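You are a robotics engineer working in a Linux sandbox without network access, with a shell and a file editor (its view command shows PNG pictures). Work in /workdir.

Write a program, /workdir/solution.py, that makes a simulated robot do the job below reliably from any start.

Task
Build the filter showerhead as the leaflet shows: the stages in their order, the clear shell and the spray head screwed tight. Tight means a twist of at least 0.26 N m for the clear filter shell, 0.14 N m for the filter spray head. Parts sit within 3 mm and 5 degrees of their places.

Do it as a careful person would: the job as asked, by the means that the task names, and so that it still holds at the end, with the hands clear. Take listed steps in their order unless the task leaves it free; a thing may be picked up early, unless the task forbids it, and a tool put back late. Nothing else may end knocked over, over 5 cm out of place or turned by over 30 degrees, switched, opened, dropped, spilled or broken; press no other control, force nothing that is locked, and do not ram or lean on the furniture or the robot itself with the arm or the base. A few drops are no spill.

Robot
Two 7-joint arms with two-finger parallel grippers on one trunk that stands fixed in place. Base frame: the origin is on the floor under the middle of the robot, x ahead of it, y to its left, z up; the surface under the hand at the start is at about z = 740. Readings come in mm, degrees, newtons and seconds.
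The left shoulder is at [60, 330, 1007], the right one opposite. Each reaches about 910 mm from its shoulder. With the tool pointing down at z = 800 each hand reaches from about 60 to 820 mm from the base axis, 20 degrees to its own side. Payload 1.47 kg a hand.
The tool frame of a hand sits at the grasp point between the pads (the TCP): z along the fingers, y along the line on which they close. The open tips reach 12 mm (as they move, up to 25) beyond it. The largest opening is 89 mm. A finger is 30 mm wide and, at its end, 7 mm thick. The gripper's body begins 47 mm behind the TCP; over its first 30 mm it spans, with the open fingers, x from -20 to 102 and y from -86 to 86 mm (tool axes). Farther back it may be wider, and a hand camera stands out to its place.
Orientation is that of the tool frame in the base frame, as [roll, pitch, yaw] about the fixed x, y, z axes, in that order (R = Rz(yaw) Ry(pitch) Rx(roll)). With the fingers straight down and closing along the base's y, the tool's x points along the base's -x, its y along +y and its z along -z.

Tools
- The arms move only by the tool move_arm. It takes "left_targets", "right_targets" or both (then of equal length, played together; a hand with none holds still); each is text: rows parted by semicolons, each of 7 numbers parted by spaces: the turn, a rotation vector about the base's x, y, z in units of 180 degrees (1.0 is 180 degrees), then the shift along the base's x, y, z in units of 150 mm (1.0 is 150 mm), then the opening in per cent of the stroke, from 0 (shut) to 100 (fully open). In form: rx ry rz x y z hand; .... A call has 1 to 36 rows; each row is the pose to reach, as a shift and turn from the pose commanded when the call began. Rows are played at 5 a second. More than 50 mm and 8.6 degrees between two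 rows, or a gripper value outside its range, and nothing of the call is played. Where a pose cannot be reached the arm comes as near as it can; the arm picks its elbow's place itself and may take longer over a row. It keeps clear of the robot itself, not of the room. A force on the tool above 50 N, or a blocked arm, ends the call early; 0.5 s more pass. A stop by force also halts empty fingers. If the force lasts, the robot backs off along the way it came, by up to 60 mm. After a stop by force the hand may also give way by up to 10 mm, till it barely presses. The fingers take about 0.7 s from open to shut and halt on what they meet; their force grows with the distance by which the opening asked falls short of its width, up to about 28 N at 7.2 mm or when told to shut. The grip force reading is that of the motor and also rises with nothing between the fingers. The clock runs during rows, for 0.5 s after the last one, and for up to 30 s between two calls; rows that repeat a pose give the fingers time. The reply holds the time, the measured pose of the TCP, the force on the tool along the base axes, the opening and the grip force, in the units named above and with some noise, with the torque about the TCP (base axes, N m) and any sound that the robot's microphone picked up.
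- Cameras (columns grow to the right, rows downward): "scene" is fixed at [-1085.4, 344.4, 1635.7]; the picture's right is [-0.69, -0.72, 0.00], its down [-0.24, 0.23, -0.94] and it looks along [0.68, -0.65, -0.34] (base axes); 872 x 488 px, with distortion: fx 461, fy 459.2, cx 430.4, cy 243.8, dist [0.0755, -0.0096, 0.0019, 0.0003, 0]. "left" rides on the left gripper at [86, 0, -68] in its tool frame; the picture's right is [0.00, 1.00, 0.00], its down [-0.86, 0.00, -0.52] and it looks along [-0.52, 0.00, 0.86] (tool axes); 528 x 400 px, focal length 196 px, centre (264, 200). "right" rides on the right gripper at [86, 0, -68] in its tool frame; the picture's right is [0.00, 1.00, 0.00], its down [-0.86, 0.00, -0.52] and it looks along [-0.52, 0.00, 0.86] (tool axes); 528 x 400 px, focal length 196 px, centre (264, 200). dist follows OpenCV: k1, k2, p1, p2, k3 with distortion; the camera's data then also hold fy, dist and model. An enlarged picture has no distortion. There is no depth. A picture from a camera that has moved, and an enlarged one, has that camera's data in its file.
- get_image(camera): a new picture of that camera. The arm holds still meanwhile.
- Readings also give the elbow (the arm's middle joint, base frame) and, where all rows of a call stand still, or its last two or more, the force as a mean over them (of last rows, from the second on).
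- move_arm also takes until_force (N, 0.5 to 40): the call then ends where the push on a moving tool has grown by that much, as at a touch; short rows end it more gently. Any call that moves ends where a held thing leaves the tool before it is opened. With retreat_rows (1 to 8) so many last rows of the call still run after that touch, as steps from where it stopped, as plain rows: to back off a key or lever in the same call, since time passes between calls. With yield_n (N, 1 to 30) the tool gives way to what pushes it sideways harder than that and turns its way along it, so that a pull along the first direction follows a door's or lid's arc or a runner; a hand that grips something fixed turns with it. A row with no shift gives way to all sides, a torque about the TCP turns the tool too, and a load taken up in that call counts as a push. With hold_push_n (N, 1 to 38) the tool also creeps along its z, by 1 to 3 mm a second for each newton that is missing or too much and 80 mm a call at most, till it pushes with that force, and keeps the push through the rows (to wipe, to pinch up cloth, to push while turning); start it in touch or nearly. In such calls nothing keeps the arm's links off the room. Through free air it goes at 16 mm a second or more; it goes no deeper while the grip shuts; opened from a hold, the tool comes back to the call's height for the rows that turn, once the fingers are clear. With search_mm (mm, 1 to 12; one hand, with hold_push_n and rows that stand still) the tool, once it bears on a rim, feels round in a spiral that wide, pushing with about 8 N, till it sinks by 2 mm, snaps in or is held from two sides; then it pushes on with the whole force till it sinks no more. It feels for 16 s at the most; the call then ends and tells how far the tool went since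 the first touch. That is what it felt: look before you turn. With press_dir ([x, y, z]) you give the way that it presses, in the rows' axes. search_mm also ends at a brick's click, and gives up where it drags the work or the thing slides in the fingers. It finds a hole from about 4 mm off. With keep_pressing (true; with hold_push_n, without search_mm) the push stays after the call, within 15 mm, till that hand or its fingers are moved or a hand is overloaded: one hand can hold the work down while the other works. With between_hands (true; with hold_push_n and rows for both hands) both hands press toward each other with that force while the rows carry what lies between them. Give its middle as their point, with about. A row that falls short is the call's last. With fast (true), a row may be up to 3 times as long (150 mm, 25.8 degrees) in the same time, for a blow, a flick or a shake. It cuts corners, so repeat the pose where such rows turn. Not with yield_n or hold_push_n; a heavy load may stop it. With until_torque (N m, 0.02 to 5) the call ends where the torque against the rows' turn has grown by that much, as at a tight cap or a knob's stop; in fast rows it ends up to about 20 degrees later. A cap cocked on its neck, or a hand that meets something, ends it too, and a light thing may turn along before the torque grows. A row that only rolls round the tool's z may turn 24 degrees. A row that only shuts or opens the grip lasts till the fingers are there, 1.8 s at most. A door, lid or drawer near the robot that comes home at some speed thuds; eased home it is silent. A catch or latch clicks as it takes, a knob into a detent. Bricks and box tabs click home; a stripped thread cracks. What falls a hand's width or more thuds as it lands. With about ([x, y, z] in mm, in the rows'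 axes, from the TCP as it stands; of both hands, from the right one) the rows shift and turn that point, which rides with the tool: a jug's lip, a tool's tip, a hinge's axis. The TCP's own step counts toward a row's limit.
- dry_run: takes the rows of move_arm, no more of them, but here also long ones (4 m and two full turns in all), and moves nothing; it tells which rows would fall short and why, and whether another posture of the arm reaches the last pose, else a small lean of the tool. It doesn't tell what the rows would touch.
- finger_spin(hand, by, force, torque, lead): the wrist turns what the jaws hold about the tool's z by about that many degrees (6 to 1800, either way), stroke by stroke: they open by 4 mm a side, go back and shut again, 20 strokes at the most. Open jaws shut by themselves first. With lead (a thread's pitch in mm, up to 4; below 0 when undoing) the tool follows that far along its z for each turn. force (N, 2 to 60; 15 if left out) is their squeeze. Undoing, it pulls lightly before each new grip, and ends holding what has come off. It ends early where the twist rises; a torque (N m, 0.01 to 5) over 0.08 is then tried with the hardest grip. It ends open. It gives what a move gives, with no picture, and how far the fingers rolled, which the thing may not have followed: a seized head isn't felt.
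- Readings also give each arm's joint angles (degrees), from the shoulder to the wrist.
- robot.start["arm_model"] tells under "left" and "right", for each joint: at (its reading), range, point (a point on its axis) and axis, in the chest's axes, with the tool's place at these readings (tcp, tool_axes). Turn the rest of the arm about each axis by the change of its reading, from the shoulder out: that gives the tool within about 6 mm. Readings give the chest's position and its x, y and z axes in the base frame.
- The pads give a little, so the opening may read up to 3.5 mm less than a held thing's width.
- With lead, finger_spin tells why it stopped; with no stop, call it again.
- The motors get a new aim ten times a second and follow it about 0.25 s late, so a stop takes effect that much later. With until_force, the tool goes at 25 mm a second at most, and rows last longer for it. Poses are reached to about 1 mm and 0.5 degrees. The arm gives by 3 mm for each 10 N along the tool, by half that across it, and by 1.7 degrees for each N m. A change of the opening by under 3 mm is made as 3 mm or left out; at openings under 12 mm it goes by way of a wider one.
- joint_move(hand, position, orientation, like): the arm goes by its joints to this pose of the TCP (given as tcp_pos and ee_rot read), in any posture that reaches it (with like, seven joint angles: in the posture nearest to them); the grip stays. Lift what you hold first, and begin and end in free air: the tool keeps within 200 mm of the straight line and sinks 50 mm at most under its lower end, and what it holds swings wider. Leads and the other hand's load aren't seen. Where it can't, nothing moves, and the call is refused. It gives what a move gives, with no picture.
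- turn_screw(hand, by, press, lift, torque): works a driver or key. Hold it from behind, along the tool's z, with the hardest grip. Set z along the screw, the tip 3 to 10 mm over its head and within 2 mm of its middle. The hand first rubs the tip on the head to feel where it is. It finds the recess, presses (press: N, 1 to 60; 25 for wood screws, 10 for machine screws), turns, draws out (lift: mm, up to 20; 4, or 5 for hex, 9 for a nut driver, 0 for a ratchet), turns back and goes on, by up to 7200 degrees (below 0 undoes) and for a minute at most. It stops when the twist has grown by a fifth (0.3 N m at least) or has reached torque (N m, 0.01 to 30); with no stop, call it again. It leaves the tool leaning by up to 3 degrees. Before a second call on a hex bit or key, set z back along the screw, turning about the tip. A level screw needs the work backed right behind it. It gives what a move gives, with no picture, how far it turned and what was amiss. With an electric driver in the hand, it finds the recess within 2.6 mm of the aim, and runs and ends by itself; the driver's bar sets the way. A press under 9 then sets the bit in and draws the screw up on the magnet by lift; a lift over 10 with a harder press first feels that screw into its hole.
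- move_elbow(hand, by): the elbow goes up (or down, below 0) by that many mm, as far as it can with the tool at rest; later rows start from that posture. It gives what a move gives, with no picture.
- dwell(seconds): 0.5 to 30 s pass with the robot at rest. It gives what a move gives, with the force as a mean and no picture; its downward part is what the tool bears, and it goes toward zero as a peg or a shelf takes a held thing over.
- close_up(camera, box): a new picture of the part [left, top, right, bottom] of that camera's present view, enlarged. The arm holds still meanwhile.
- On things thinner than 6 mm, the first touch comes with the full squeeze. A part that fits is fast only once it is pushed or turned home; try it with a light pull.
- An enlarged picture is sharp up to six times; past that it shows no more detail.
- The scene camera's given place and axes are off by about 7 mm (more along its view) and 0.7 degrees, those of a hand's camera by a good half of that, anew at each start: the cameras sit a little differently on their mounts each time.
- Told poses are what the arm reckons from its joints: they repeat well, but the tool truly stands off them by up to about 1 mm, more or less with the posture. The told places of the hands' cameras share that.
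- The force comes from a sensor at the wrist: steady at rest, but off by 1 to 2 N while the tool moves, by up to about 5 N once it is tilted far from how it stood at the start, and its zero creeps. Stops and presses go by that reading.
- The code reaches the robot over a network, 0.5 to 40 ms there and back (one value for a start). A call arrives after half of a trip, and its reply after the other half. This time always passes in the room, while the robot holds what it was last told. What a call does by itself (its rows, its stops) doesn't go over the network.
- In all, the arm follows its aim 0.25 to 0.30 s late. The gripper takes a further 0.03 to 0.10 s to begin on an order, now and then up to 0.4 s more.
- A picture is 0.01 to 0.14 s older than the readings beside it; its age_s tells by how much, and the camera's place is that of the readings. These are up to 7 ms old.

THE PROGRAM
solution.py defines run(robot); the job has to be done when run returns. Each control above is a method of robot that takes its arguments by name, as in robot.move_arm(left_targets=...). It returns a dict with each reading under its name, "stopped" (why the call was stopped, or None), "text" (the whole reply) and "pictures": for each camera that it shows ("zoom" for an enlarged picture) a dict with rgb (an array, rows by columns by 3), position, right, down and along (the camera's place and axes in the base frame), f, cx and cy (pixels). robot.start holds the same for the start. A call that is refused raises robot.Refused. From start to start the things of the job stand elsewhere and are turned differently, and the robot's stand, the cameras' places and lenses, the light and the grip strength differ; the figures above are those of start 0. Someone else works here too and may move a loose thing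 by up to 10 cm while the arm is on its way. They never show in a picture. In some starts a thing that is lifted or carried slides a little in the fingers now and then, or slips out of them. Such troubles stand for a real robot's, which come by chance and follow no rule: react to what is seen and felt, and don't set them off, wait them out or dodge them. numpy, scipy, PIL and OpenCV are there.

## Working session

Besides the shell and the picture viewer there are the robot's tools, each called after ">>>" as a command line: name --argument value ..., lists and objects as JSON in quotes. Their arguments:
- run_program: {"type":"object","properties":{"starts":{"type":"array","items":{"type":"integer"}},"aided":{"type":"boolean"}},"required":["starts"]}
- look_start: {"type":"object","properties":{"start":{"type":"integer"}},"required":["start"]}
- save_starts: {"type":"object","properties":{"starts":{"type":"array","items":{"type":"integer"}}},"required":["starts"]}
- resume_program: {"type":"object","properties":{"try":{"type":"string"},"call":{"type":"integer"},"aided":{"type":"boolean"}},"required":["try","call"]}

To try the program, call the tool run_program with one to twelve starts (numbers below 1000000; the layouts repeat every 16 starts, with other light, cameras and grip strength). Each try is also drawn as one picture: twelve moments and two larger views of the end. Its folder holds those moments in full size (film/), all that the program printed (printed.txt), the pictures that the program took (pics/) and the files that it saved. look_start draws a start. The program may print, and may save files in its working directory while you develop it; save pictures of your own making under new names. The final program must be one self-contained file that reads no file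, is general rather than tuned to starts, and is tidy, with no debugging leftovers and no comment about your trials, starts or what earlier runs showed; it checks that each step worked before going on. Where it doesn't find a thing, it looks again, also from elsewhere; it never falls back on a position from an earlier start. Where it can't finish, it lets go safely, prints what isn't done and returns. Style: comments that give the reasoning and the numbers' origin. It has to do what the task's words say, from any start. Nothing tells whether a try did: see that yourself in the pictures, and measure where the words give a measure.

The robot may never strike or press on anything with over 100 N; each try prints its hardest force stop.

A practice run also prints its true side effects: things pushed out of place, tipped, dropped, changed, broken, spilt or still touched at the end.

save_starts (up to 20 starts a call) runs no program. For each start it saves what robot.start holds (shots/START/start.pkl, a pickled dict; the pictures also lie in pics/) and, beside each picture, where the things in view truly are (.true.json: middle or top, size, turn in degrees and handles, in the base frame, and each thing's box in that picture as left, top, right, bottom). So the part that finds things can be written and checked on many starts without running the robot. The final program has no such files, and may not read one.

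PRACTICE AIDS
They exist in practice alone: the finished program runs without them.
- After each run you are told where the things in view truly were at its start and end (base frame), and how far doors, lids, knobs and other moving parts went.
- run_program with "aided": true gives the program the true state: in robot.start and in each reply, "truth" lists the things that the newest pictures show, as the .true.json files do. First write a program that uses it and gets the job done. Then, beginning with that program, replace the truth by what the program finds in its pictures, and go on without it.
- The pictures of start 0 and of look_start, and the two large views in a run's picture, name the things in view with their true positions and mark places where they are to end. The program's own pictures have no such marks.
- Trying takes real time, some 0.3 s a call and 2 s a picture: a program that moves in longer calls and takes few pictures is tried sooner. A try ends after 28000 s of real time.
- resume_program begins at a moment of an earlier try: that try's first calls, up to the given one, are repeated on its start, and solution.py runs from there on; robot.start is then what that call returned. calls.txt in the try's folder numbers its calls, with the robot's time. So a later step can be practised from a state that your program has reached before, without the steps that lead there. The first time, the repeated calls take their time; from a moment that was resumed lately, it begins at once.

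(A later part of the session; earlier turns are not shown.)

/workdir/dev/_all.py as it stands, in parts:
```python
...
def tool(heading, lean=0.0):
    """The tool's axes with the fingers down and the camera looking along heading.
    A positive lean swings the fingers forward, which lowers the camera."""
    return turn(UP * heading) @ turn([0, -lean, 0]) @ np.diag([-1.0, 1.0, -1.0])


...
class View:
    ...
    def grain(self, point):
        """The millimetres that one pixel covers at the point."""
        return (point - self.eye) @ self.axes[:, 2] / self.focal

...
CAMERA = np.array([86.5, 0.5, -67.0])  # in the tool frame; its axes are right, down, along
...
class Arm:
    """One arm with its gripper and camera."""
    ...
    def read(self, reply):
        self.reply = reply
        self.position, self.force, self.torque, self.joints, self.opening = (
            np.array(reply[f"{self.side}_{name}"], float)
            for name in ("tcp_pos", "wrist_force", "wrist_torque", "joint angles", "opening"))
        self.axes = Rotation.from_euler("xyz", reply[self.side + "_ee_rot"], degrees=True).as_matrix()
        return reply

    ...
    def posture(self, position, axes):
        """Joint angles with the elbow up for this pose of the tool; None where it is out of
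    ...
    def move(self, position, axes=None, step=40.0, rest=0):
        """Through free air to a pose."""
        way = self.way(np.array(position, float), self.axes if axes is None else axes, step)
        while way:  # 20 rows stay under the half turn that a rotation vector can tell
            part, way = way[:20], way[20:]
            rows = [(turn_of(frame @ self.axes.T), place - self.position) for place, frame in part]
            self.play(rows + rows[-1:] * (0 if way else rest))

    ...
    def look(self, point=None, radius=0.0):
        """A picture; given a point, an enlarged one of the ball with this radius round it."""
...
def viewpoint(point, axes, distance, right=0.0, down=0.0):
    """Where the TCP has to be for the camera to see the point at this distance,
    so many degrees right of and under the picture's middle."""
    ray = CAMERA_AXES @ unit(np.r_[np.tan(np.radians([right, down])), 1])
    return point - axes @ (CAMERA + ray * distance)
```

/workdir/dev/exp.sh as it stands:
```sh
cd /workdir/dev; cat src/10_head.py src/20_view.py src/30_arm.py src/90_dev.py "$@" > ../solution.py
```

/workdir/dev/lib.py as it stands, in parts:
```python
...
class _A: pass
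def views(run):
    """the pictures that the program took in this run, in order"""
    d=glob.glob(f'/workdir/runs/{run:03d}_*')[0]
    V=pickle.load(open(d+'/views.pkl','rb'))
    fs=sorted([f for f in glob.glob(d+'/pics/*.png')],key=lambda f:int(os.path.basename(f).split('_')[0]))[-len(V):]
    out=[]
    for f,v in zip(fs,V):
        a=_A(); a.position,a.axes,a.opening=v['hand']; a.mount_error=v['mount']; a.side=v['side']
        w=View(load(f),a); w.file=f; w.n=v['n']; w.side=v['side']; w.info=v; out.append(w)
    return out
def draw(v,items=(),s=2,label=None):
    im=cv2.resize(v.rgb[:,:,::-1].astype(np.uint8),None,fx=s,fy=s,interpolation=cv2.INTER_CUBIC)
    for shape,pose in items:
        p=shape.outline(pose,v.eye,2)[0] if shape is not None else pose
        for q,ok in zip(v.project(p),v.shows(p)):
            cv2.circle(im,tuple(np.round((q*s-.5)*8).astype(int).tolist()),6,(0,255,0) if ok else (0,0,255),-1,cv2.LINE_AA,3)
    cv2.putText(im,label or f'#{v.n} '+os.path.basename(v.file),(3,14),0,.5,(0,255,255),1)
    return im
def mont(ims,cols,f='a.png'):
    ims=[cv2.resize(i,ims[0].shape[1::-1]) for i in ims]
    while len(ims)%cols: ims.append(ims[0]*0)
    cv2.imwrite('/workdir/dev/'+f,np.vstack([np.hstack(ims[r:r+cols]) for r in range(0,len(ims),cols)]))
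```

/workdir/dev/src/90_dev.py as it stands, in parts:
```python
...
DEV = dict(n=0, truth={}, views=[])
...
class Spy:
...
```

```bash
cd /workdir/dev; cat > t7.py <<'E'
from lib import *
A=views(33);B=views(34)
mont([draw(v,[],1.3) for v in A+B],3)
E
python3 t7.py
```

```text
(no output)
```

View /workdir/dev/a.png

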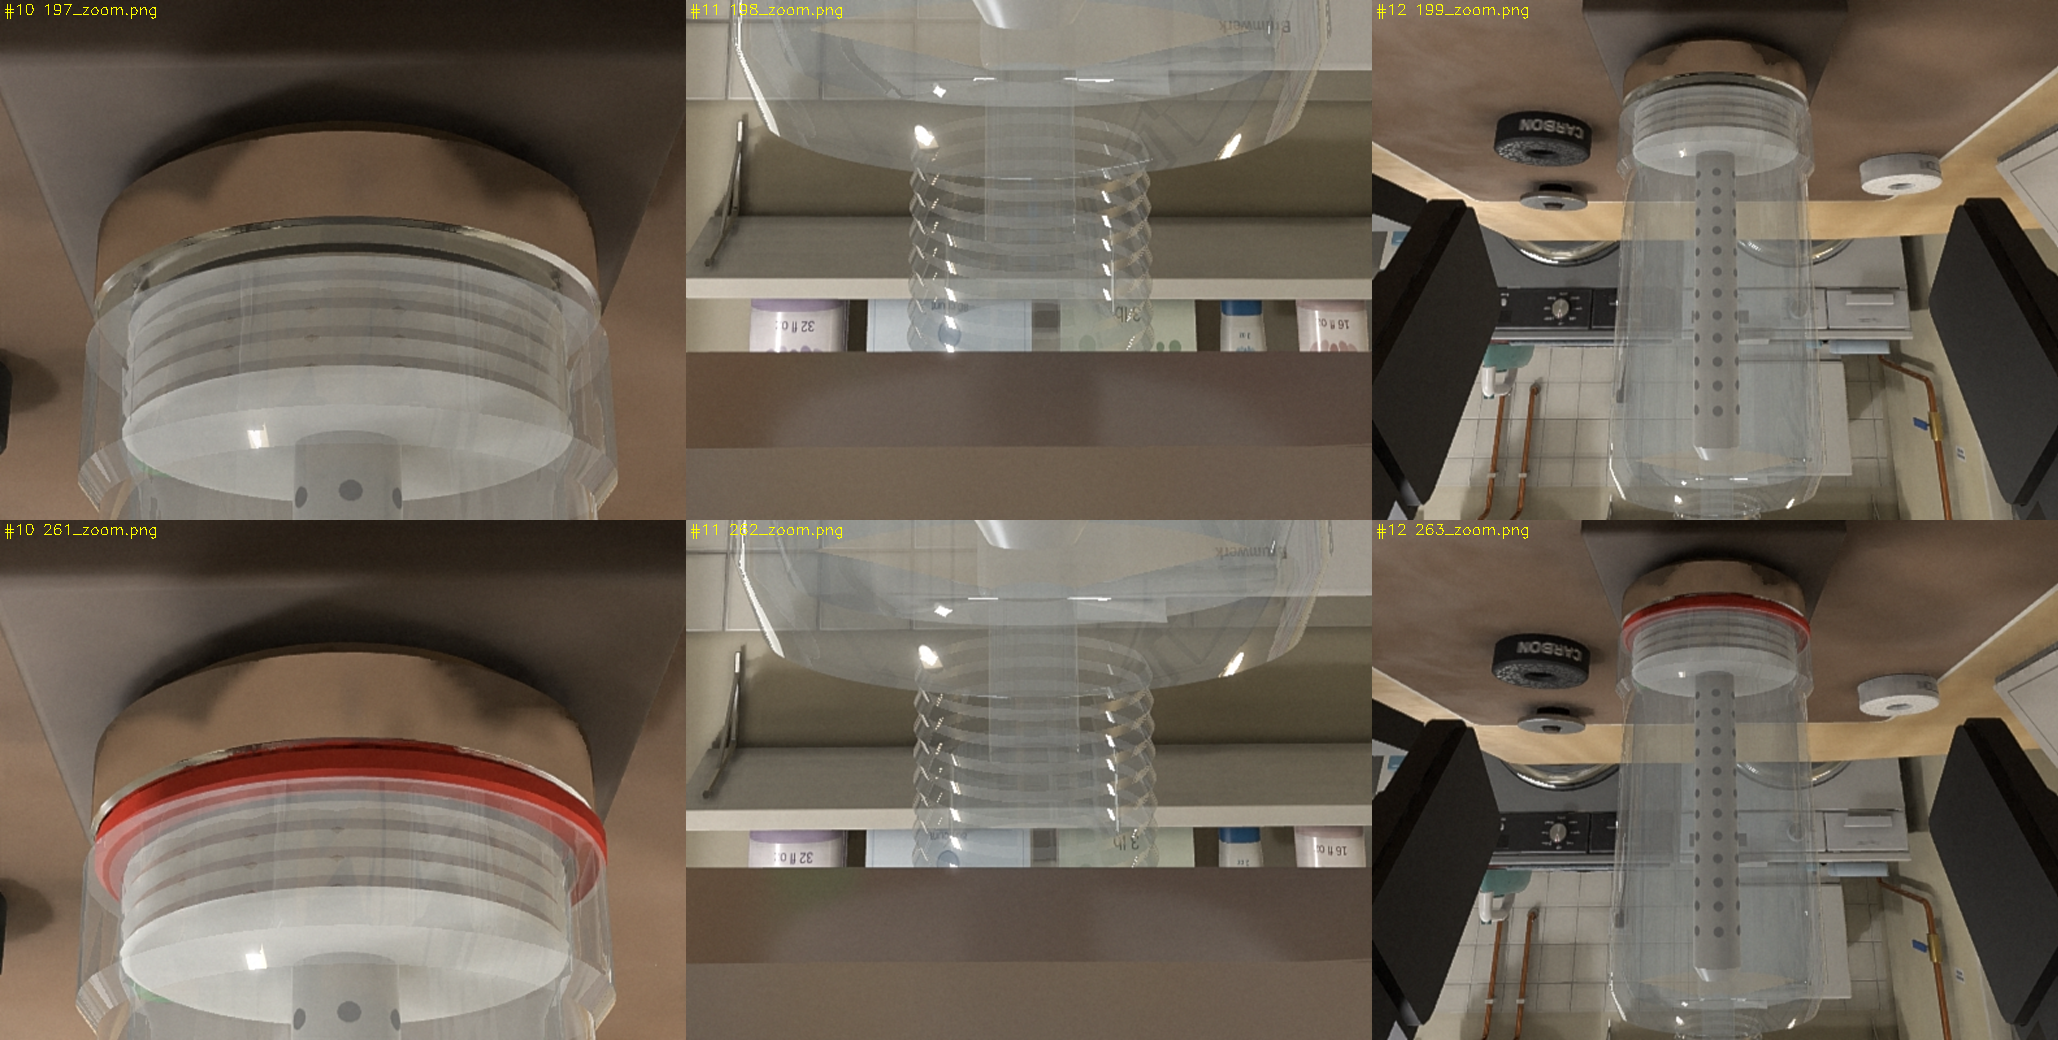

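```bash
cd /workdir/dev; cat > t7.py <<'E'
from lib import *
from scipy.signal import find_peaks
for r in (33,34):
    V=views(r)
    for v,c in ((V[0],(250,280)),(V[1],(250,280))):
        p=v.rgb[:,c[0]:c[1]].mean((1,2)); g=abs(gaussian_filter1d(p,1,order=1)); k=find_peaks(g,height=1.2)[0]
        print(r,np.round([i+.5*(g[i-1]-g[i+1])/(g[i-1]-2*g[i]+g[i+1]) for i in k],1), v.grain(np.array([469,-11,795.])))
E
python3 t7.py
```

```text
33 [ 41.5  42.6  50.2  56.2  61.3  66.6  92.4 100.2 165.7 172.2 186.2 193.5 196.2 206.7 214.8 220.7 228.3 236.3 249.9 258.4 271.9 280.6 287.1 310.5 325.4 330.7 340.6 369.4 384.1] 0.12068549743428669
33 [ 48.2  53.3  62.9  81.6  86.9  94.6 104.4 112.6 122.4 130.  136.  138.1 140.8 145.3 148.3 154.6 158.5 166.7 175.2 177.8 184.4 187.5 193.2 196.9 203.  208.5 214.  217.7 222.1 229.3 235.6 238.9 251.5
 255.5 260.5 269.9 343. ] 0.12009115840964044
34 [ 40.8  51.4  56.7  60.6  66.5  93.7 101.3 166.7 172.1 175.7 190.3 196.8 200.2 206.7 210.  215.6 222.4 229.  237.6 250.6 259.3 272.6 281.3 287.7 310.7 326.  332.  340.6 370.6 385.2] 0.12094762968167891
34 [ 22.1  59.7  62.7  80.7  87.4  94.6 104.7 112.5 122.5 130.4 135.7 140.5 145.5 148.6 154.2 158.7 165.7 170.8 174.6 177.8 184.2 186.8 194.9 208.1 214.1 216.9 220.8 229.7 232.7 236.7 243.1 251.2 259.8
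 262.8 266.7 339.2] 0.12094752848376751
```

```bash
cd /workdir/dev
cat > exp14.py <<'E'
def run(robot):
    robot=Spy(robot); L,R=Arm(robot,'left'),Arm(robot,'right'); T=DEV['truth']
    globals()['trace']=lambda a:print(a.reply['text']) if 'reach' in a.reply['text'] else 0
    for a in (L,R):
        axes=tool(a.sign*90,-25); position=np.array([470,a.sign*280,1190.])-axes@CAMERA
        a.read(robot.joint_move(hand=a.side, position=position.tolist(), like=a.posture(position, axes).tolist(),
            orientation=Rotation.from_matrix(axes).as_euler("xyz", degrees=True).tolist()))
    L.look();R.look()
    B=np.array([*T['board']['centre'][:2],748])
    for a in (L,R):
        axes=tool(a.sign*90,-25); a.home_at=np.array([min(B[0],520),B[1]+a.sign*280,1190.])-axes@CAMERA
        a.move(a.home_at,axes,rest=2)
    for a in (L,R): a.look(B+[0,a.sign*190,0],250)
    for k,t in list(T.items()):
        if k in ('board','leaflet'): continue
        (L if t['centre'][1]>B[1] else R).look(np.array(t['centre']),70); DEV['views'][-1]['name']=k; DEV['views'][-1]['truth']=t
    a=L if B[1]>0 else R
    axes=tool(0,25); c=B+[300,0,125]; a.move(viewpoint(c,axes,480,0,-12),axes,rest=2); print(a.position,a.joints); a.look(c,240)
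E
bash exp.sh exp14.py
```

```text
(no output)
```

>>> run_program --starts '[0,1,2,3]' --aided true

```text
start 0: the program ran to its end; ended at 13 s after 21 calls; force stops 0; side effects: none; picture: runs/035_start0/film.png
truly, at the start (base frame, mm): shower filter base middle [439.0, -185.0, 809.0], turned -15.0 degrees; filter housing seal middle [448.0, 34.0, 757.0], turned -89.0 degrees; steel filter screen middle [447.0, 125.0, 758.0], turned -89.0 degrees; cotton filter stage middle [646.0, -382.0, 747.0], turned 108.0 degrees; copper filter stage middle [664.0, 129.0, 755.0], turned 54.0 degrees; carbon filter stage middle [522.0, -178.0, 755.0], turned -167.0 degrees; mineral filter stage middle [576.0, 146.0, 755.0], turned -135.0 degrees; steel filter screen middle [453.0, -305.0, 758.0], turned -89.0 degrees; flow restrictor middle [386.0, -38.0, 757.0], turned -21.0 degrees; clear filter shell middle [607.0, -228.0, 776.0], turned -129.0 degrees; filter spray head middle [654.0, -1.0, 780.0], turned -99.0 degrees; brown work board middle [535.0, -89.0, 752.0], turned -89.0 degrees
truly, at the end (base frame, mm): filter housing seal middle [448.0, 34.0, 757.0], turned -89.0 degrees; steel filter screen middle [447.0, 125.0, 758.0], turned -89.0 degrees; cotton filter stage middle [646.0, -382.0, 747.0], turned 108.0 degrees; copper filter stage middle [664.0, 129.0, 755.0], turned 54.0 degrees; carbon filter stage middle [522.0, -178.0, 755.0], turned -167.0 degrees; mineral filter stage middle [576.0, 146.0, 755.0], turned -135.0 degrees; steel filter screen middle [453.0, -305.0, 758.0], turned -89.0 degrees; flow restrictor middle [386.0, -38.0, 757.0], turned -21.0 degrees; clear filter shell middle [607.0, -228.0, 776.0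], turned -129.0 degrees; filter spray head middle [654.0, -1.0, 780.0], turned -99.0 degrees; shower filter leaflet middle [853.0, -19.0, 873.0], turned -82.0 degrees
  #0 __init__ l t0.0 p[ 361.7  150.6 1112.6] h0 F[0. 0. 0.] T[0. 0. 0.] op88.8 g0.1
  #0 __init__ r t0.0 p[ 359.  -156.2 1106.5] h0 F[0. 0. 0.] T[0. 0. 0.] op88.8 g0.1
[ 607.7  -89.2 1193.6] [  12.2    9.4   18.1   76.9  -15.6   72.4 -148.9]

start 1: the program ran to its end; ended at 15 s after 21 calls; force stops 0; side effects: none; picture: runs/035_start1/film.png
truly, at the start (base frame, mm): shower filter base middle [290.0, -61.0, 809.0], turned -109.0 degrees; filter housing seal middle [359.0, 134.0, 757.0], turned -90.0 degrees; steel filter screen middle [359.0, 225.0, 758.0], turned -90.0 degrees; cotton filter stage middle [530.0, -254.0, 755.0], turned -17.0 degrees; copper filter stage middle [560.0, 23.0, 755.0], turned 51.0 degrees; carbon filter stage middle [434.0, -77.0, 755.0], turned 95.0 degrees; mineral filter stage middle [415.0, 302.0, 747.0], turned -29.0 degrees; steel filter screen middle [359.0, -205.0, 758.0], turned -90.0 degrees; flow restrictor middle [298.0, 3.0, 757.0], turned -118.0 degrees; clear filter shell middle [523.0, -97.0, 776.0], turned -48.0 degrees; filter spray head middle [518.0, 167.0, 780.0], turned 16.0 degrees; brown work board middle [444.0, 10.0, 752.0], turned -90.0 degrees
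truly, at the end (base frame, mm): shower filter base middle [290.0, -61.0, 809.0], turned -109.0 degrees; filter housing seal middle [359.0, 134.0, 757.0], turned -90.0 degrees; steel filter screen middle [359.0, 225.0, 758.0], turned -90.0 degrees; cotton filter stage middle [530.0, -254.0, 755.0], turned -17.0 degrees; copper filter stage middle [560.0, 23.0, 755.0], turned 51.0 degrees; carbon filter stage middle [434.0, -77.0, 755.0], turned 95.0 degrees; mineral filter stage middle [415.0, 302.0, 747.0], turned -29.0 degrees; steel filter screen middle [359.0, -205.0, 758.0], turned -90.0 degrees; flow restrictor middle [298.0, 3.0, 757.0], turned -118.0 degrees; clear filter shell middle [523.0, -97.0, 776.0], turned -48.0 degrees; filter spray head middle [518.0, 167.0, 780.0], turned 16.0 degrees; shower filter leaflet middle [754.0, 7.0, 873.0], turned -97.0 degrees
  #0 __init__ l t0.0 p[ 433.4  373.5 1088.3] h-0 F[0. 0. 0.] T[0. 0. 0.] op88.7 g0.0
  #0 __init__ r t0.0 p[ 378.7 -100.1 1071.5] h-0 F[0. 0. 0.] T[0. 0. 0.] op88.7 g0.0
[ 517.6    9.1 1193.9] [  14.2    3.6   28.9   83.4  -19.2   75.5 -135.6]

start 2: the program ran to its end; ended at 13 s after 21 calls; force stops 0; side effects: none; picture: runs/035_start2/film.png
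truly, at the start (base frame, mm): shower filter base middle [480.0, -146.0, 809.0], turned -80.0 degrees; filter housing seal middle [443.0, -18.0, 757.0], turned -92.0 degrees; steel filter screen middle [446.0, 73.0, 758.0], turned -92.0 degrees; cotton filter stage middle [674.0, -412.0, 754.0], turned -47.0 degrees; copper filter stage middle [605.0, 23.0, 755.0], turned -136.0 degrees; carbon filter stage middle [538.0, -240.0, 755.0], turned 88.0 degrees; mineral filter stage middle [514.0, 152.0, 747.0], turned 65.0 degrees; steel filter screen middle [434.0, -357.0, 758.0], turned -92.0 degrees; flow restrictor middle [476.0, -214.0, 757.0], turned -156.0 degrees; clear filter shell middle [648.0, -291.0, 775.0], turned 177.0 degrees; filter spray head middle [639.0, -203.0, 780.0], turned 4.0 degrees; brown work board middle [525.0, -145.0, 752.0], turned -92.0 degrees
truly, at the end (base frame, mm): shower filter base middle [480.0, -146.0, 809.0], turned -80.0 degrees; filter housing seal middle [443.0, -18.0, 757.0], turned -92.0 degrees; steel filter screen middle [446.0, 73.0, 758.0], turned -92.0 degrees; cotton filter stage middle [674.0, -412.0, 754.0], turned -47.0 degrees; copper filter stage middle [605.0, 23.0, 755.0], turned -136.0 degrees; carbon filter stage middle [538.0, -240.0, 755.0], turned 88.0 degrees; mineral filter stage middle [514.0, 152.0, 747.0], turned 65.0 degrees; steel filter screen middle [434.0, -357.0, 758.0], turned -92.0 degrees; clear filter shell middle [648.0, -291.0, 775.0], turned 177.0 degrees; filter spray head middle [639.0, -203.0, 780.0], turned 4.0 degrees
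  #0 __init__ l t0.0 p[ 380.6   91.3 1068.2] h-0 F[0. 0. 0.] T[0. 0. 0.] op88.7 g0.0
  #0 __init__ r t0.0 p[ 378.2 -266.5 1061.6] h0 F[0. 0. 0.] T[0. 0. 0.] op88.7 g0.0
[ 597.9 -145.  1194. ] [   7.7    2.1   15.2   85.7  -10.5   69.4 -155.3]

start 3: the program ran to its end; ended at 12 s after 21 calls; force stops 0; side effects: none; picture: runs/035_start3/film.png
truly, at the start (base frame, mm): shower filter base middle [364.0, -72.0, 809.0], turned 13.0 degrees; filter housing seal middle [405.0, 139.0, 757.0], turned -91.0 degrees; steel filter screen middle [406.0, 230.0, 758.0], turned -90.0 degrees; cotton filter stage middle [623.0, -264.0, 752.0], turned -20.0 degrees; copper filter stage middle [633.0, -40.0, 755.0], turned 92.0 degrees; carbon filter stage middle [491.0, -67.0, 755.0], turned 36.0 degrees; mineral filter stage middle [516.0, 103.0, 755.0], turned -43.0 degrees; steel filter screen middle [402.0, -200.0, 758.0], turned -90.0 degrees; flow restrictor middle [337.0, 39.0, 757.0], turned -106.0 degrees; clear filter shell middle [624.0, -130.0, 776.0], turned 90.0 degrees; filter spray head middle [656.0, 296.0, 772.0], turned 175.0 degrees; brown work board middle [489.0, 14.0, 752.0], turned -90.0 degrees
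truly, at the end (base frame, mm): shower filter base middle [364.0, -72.0, 809.0], turned 13.0 degrees; filter housing seal middle [405.0, 139.0, 757.0], turned -91.0 degrees; steel filter screen middle [406.0, 230.0, 758.0], turned -90.0 degrees; cotton filter stage middle [623.0, -264.0, 752.0], turned -20.0 degrees; copper filter stage middle [633.0, -40.0, 755.0], turned 92.0 degrees; carbon filter stage middle [491.0, -67.0, 755.0], turned 36.0 degrees; mineral filter stage middle [516.0, 103.0, 755.0], turned -43.0 degrees; steel filter screen middle [402.0, -200.0, 758.0], turned -90.0 degrees; flow restrictor middle [337.0, 39.0, 757.0], turned -106.0 degrees; clear filter shell middle [624.0, -130.0, 776.0], turned 90.0 degrees; filter spray head middle [656.0, 296.0, 772.0], turned 175.0 degrees; shower filter leaflet middle [820.0, 10.0, 873.0], turned -102.0 degrees
  #0 __init__ l t0.0 p[ 388.5  251.8 1064.2] h0 F[0. 0. 0.] T[0. 0. 0.] op88.8 g0.1
  #0 __init__ r t0.0 p[ 372.  -122.9 1080.1] h0 F[0. 0. 0.] T[0. 0. 0.] op88.8 g0.1
[ 561.8   13.4 1194.1] [  16.8   10.7   25.1   75.   -21.1   76.4 -137.9]
```

```bash
cd /workdir/dev; cat > t7.py <<'E'
from lib import *
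V=views(35,0)
mont([draw(v,[],.8) for v in V],4)
E
sed -i 's/^def views(run):/def views(run,start="*"):/; s/{run:03d}_\*/{run:03d}_start{start}/' lib.py; python3 t7.py
```

```text
(no output)
```

View /workdir/dev/a.png

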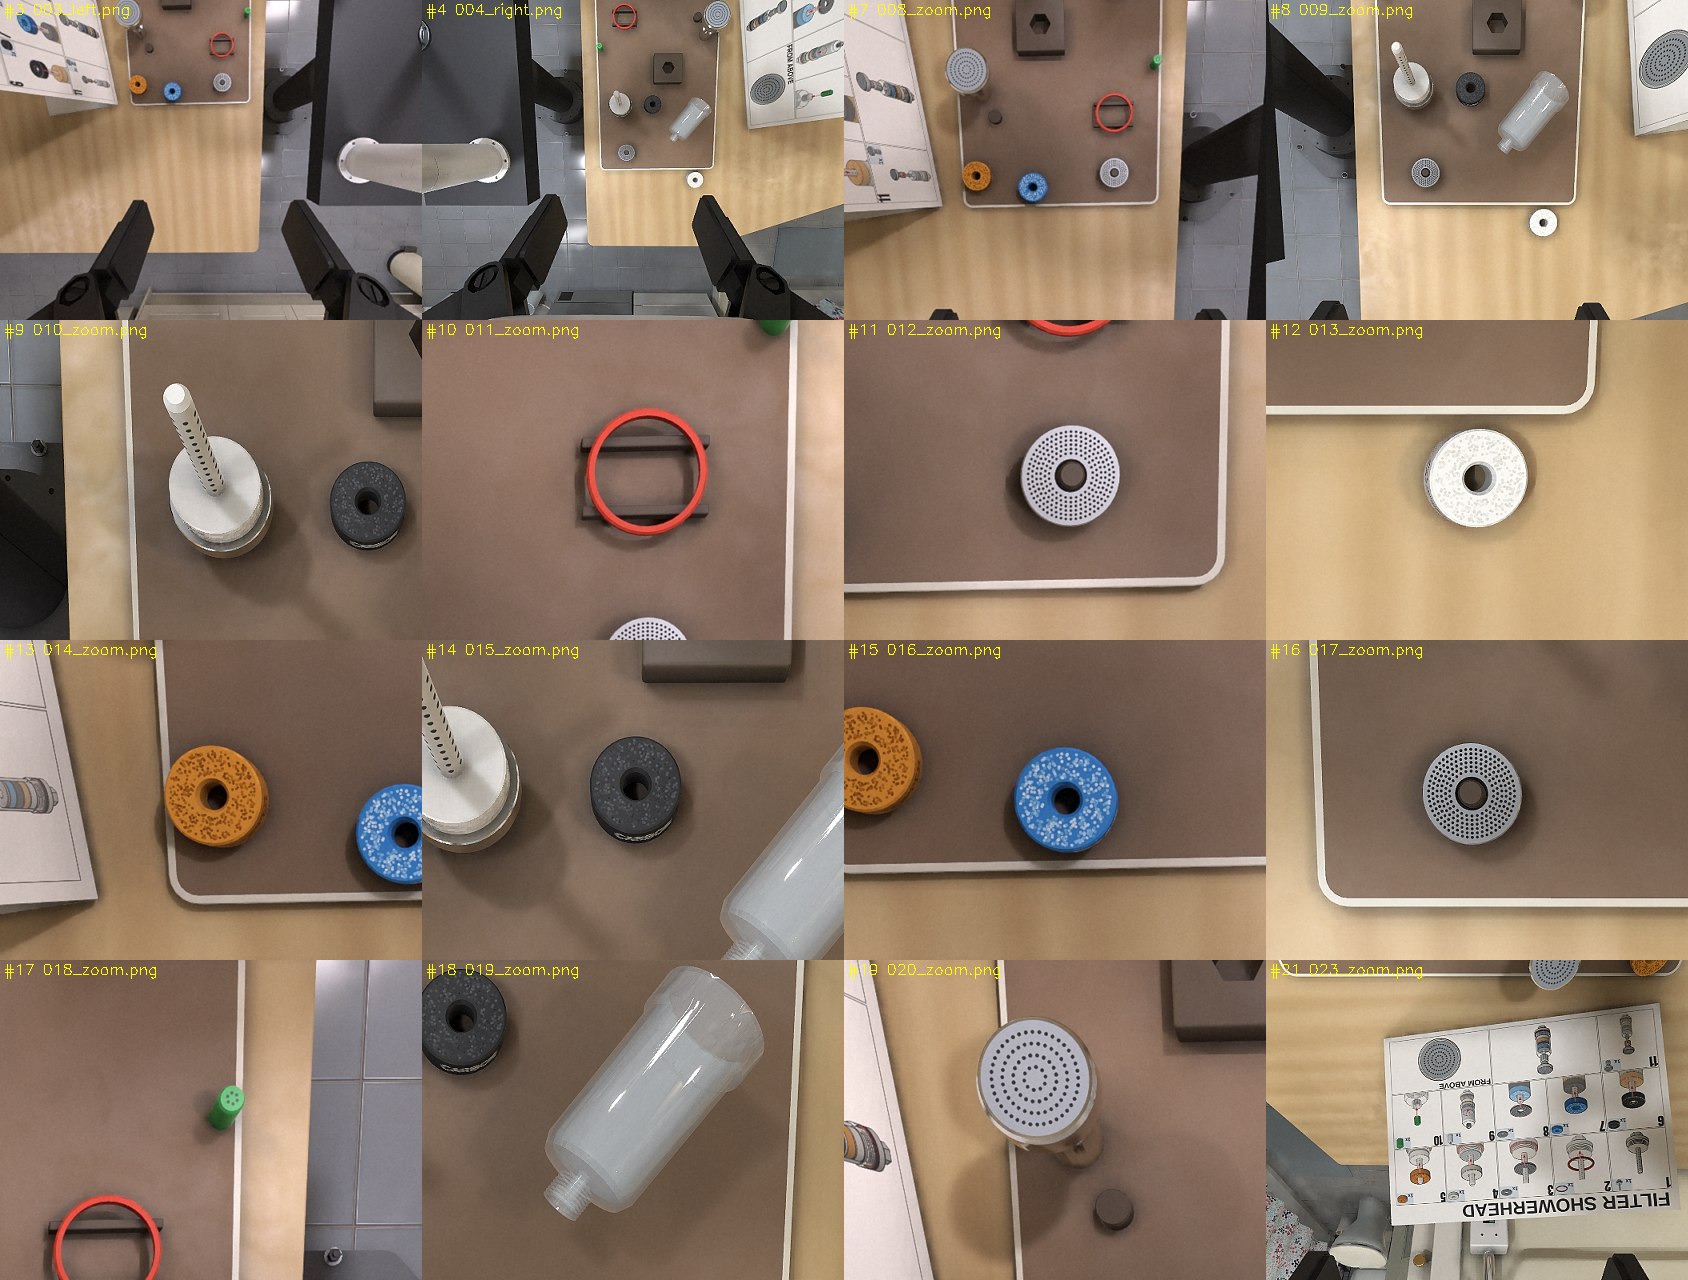

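```bash
cd /workdir/dev; sed -i 's/a.sign\*280/a.sign*250/g; s/a.sign\*90,-25/a.sign*90,-28/g; s/a.sign\*190,0\],250/a.sign*170,0],250/' exp14.py; python3 - <<'E'
s=open('exp14.py').read()
l=s.split('\n'); l[1],l[2]=l[2],l[1]; open('exp14.py','w').write('\n'.join(l))
E
bash exp.sh exp14.py
```

```text
(no output)
```

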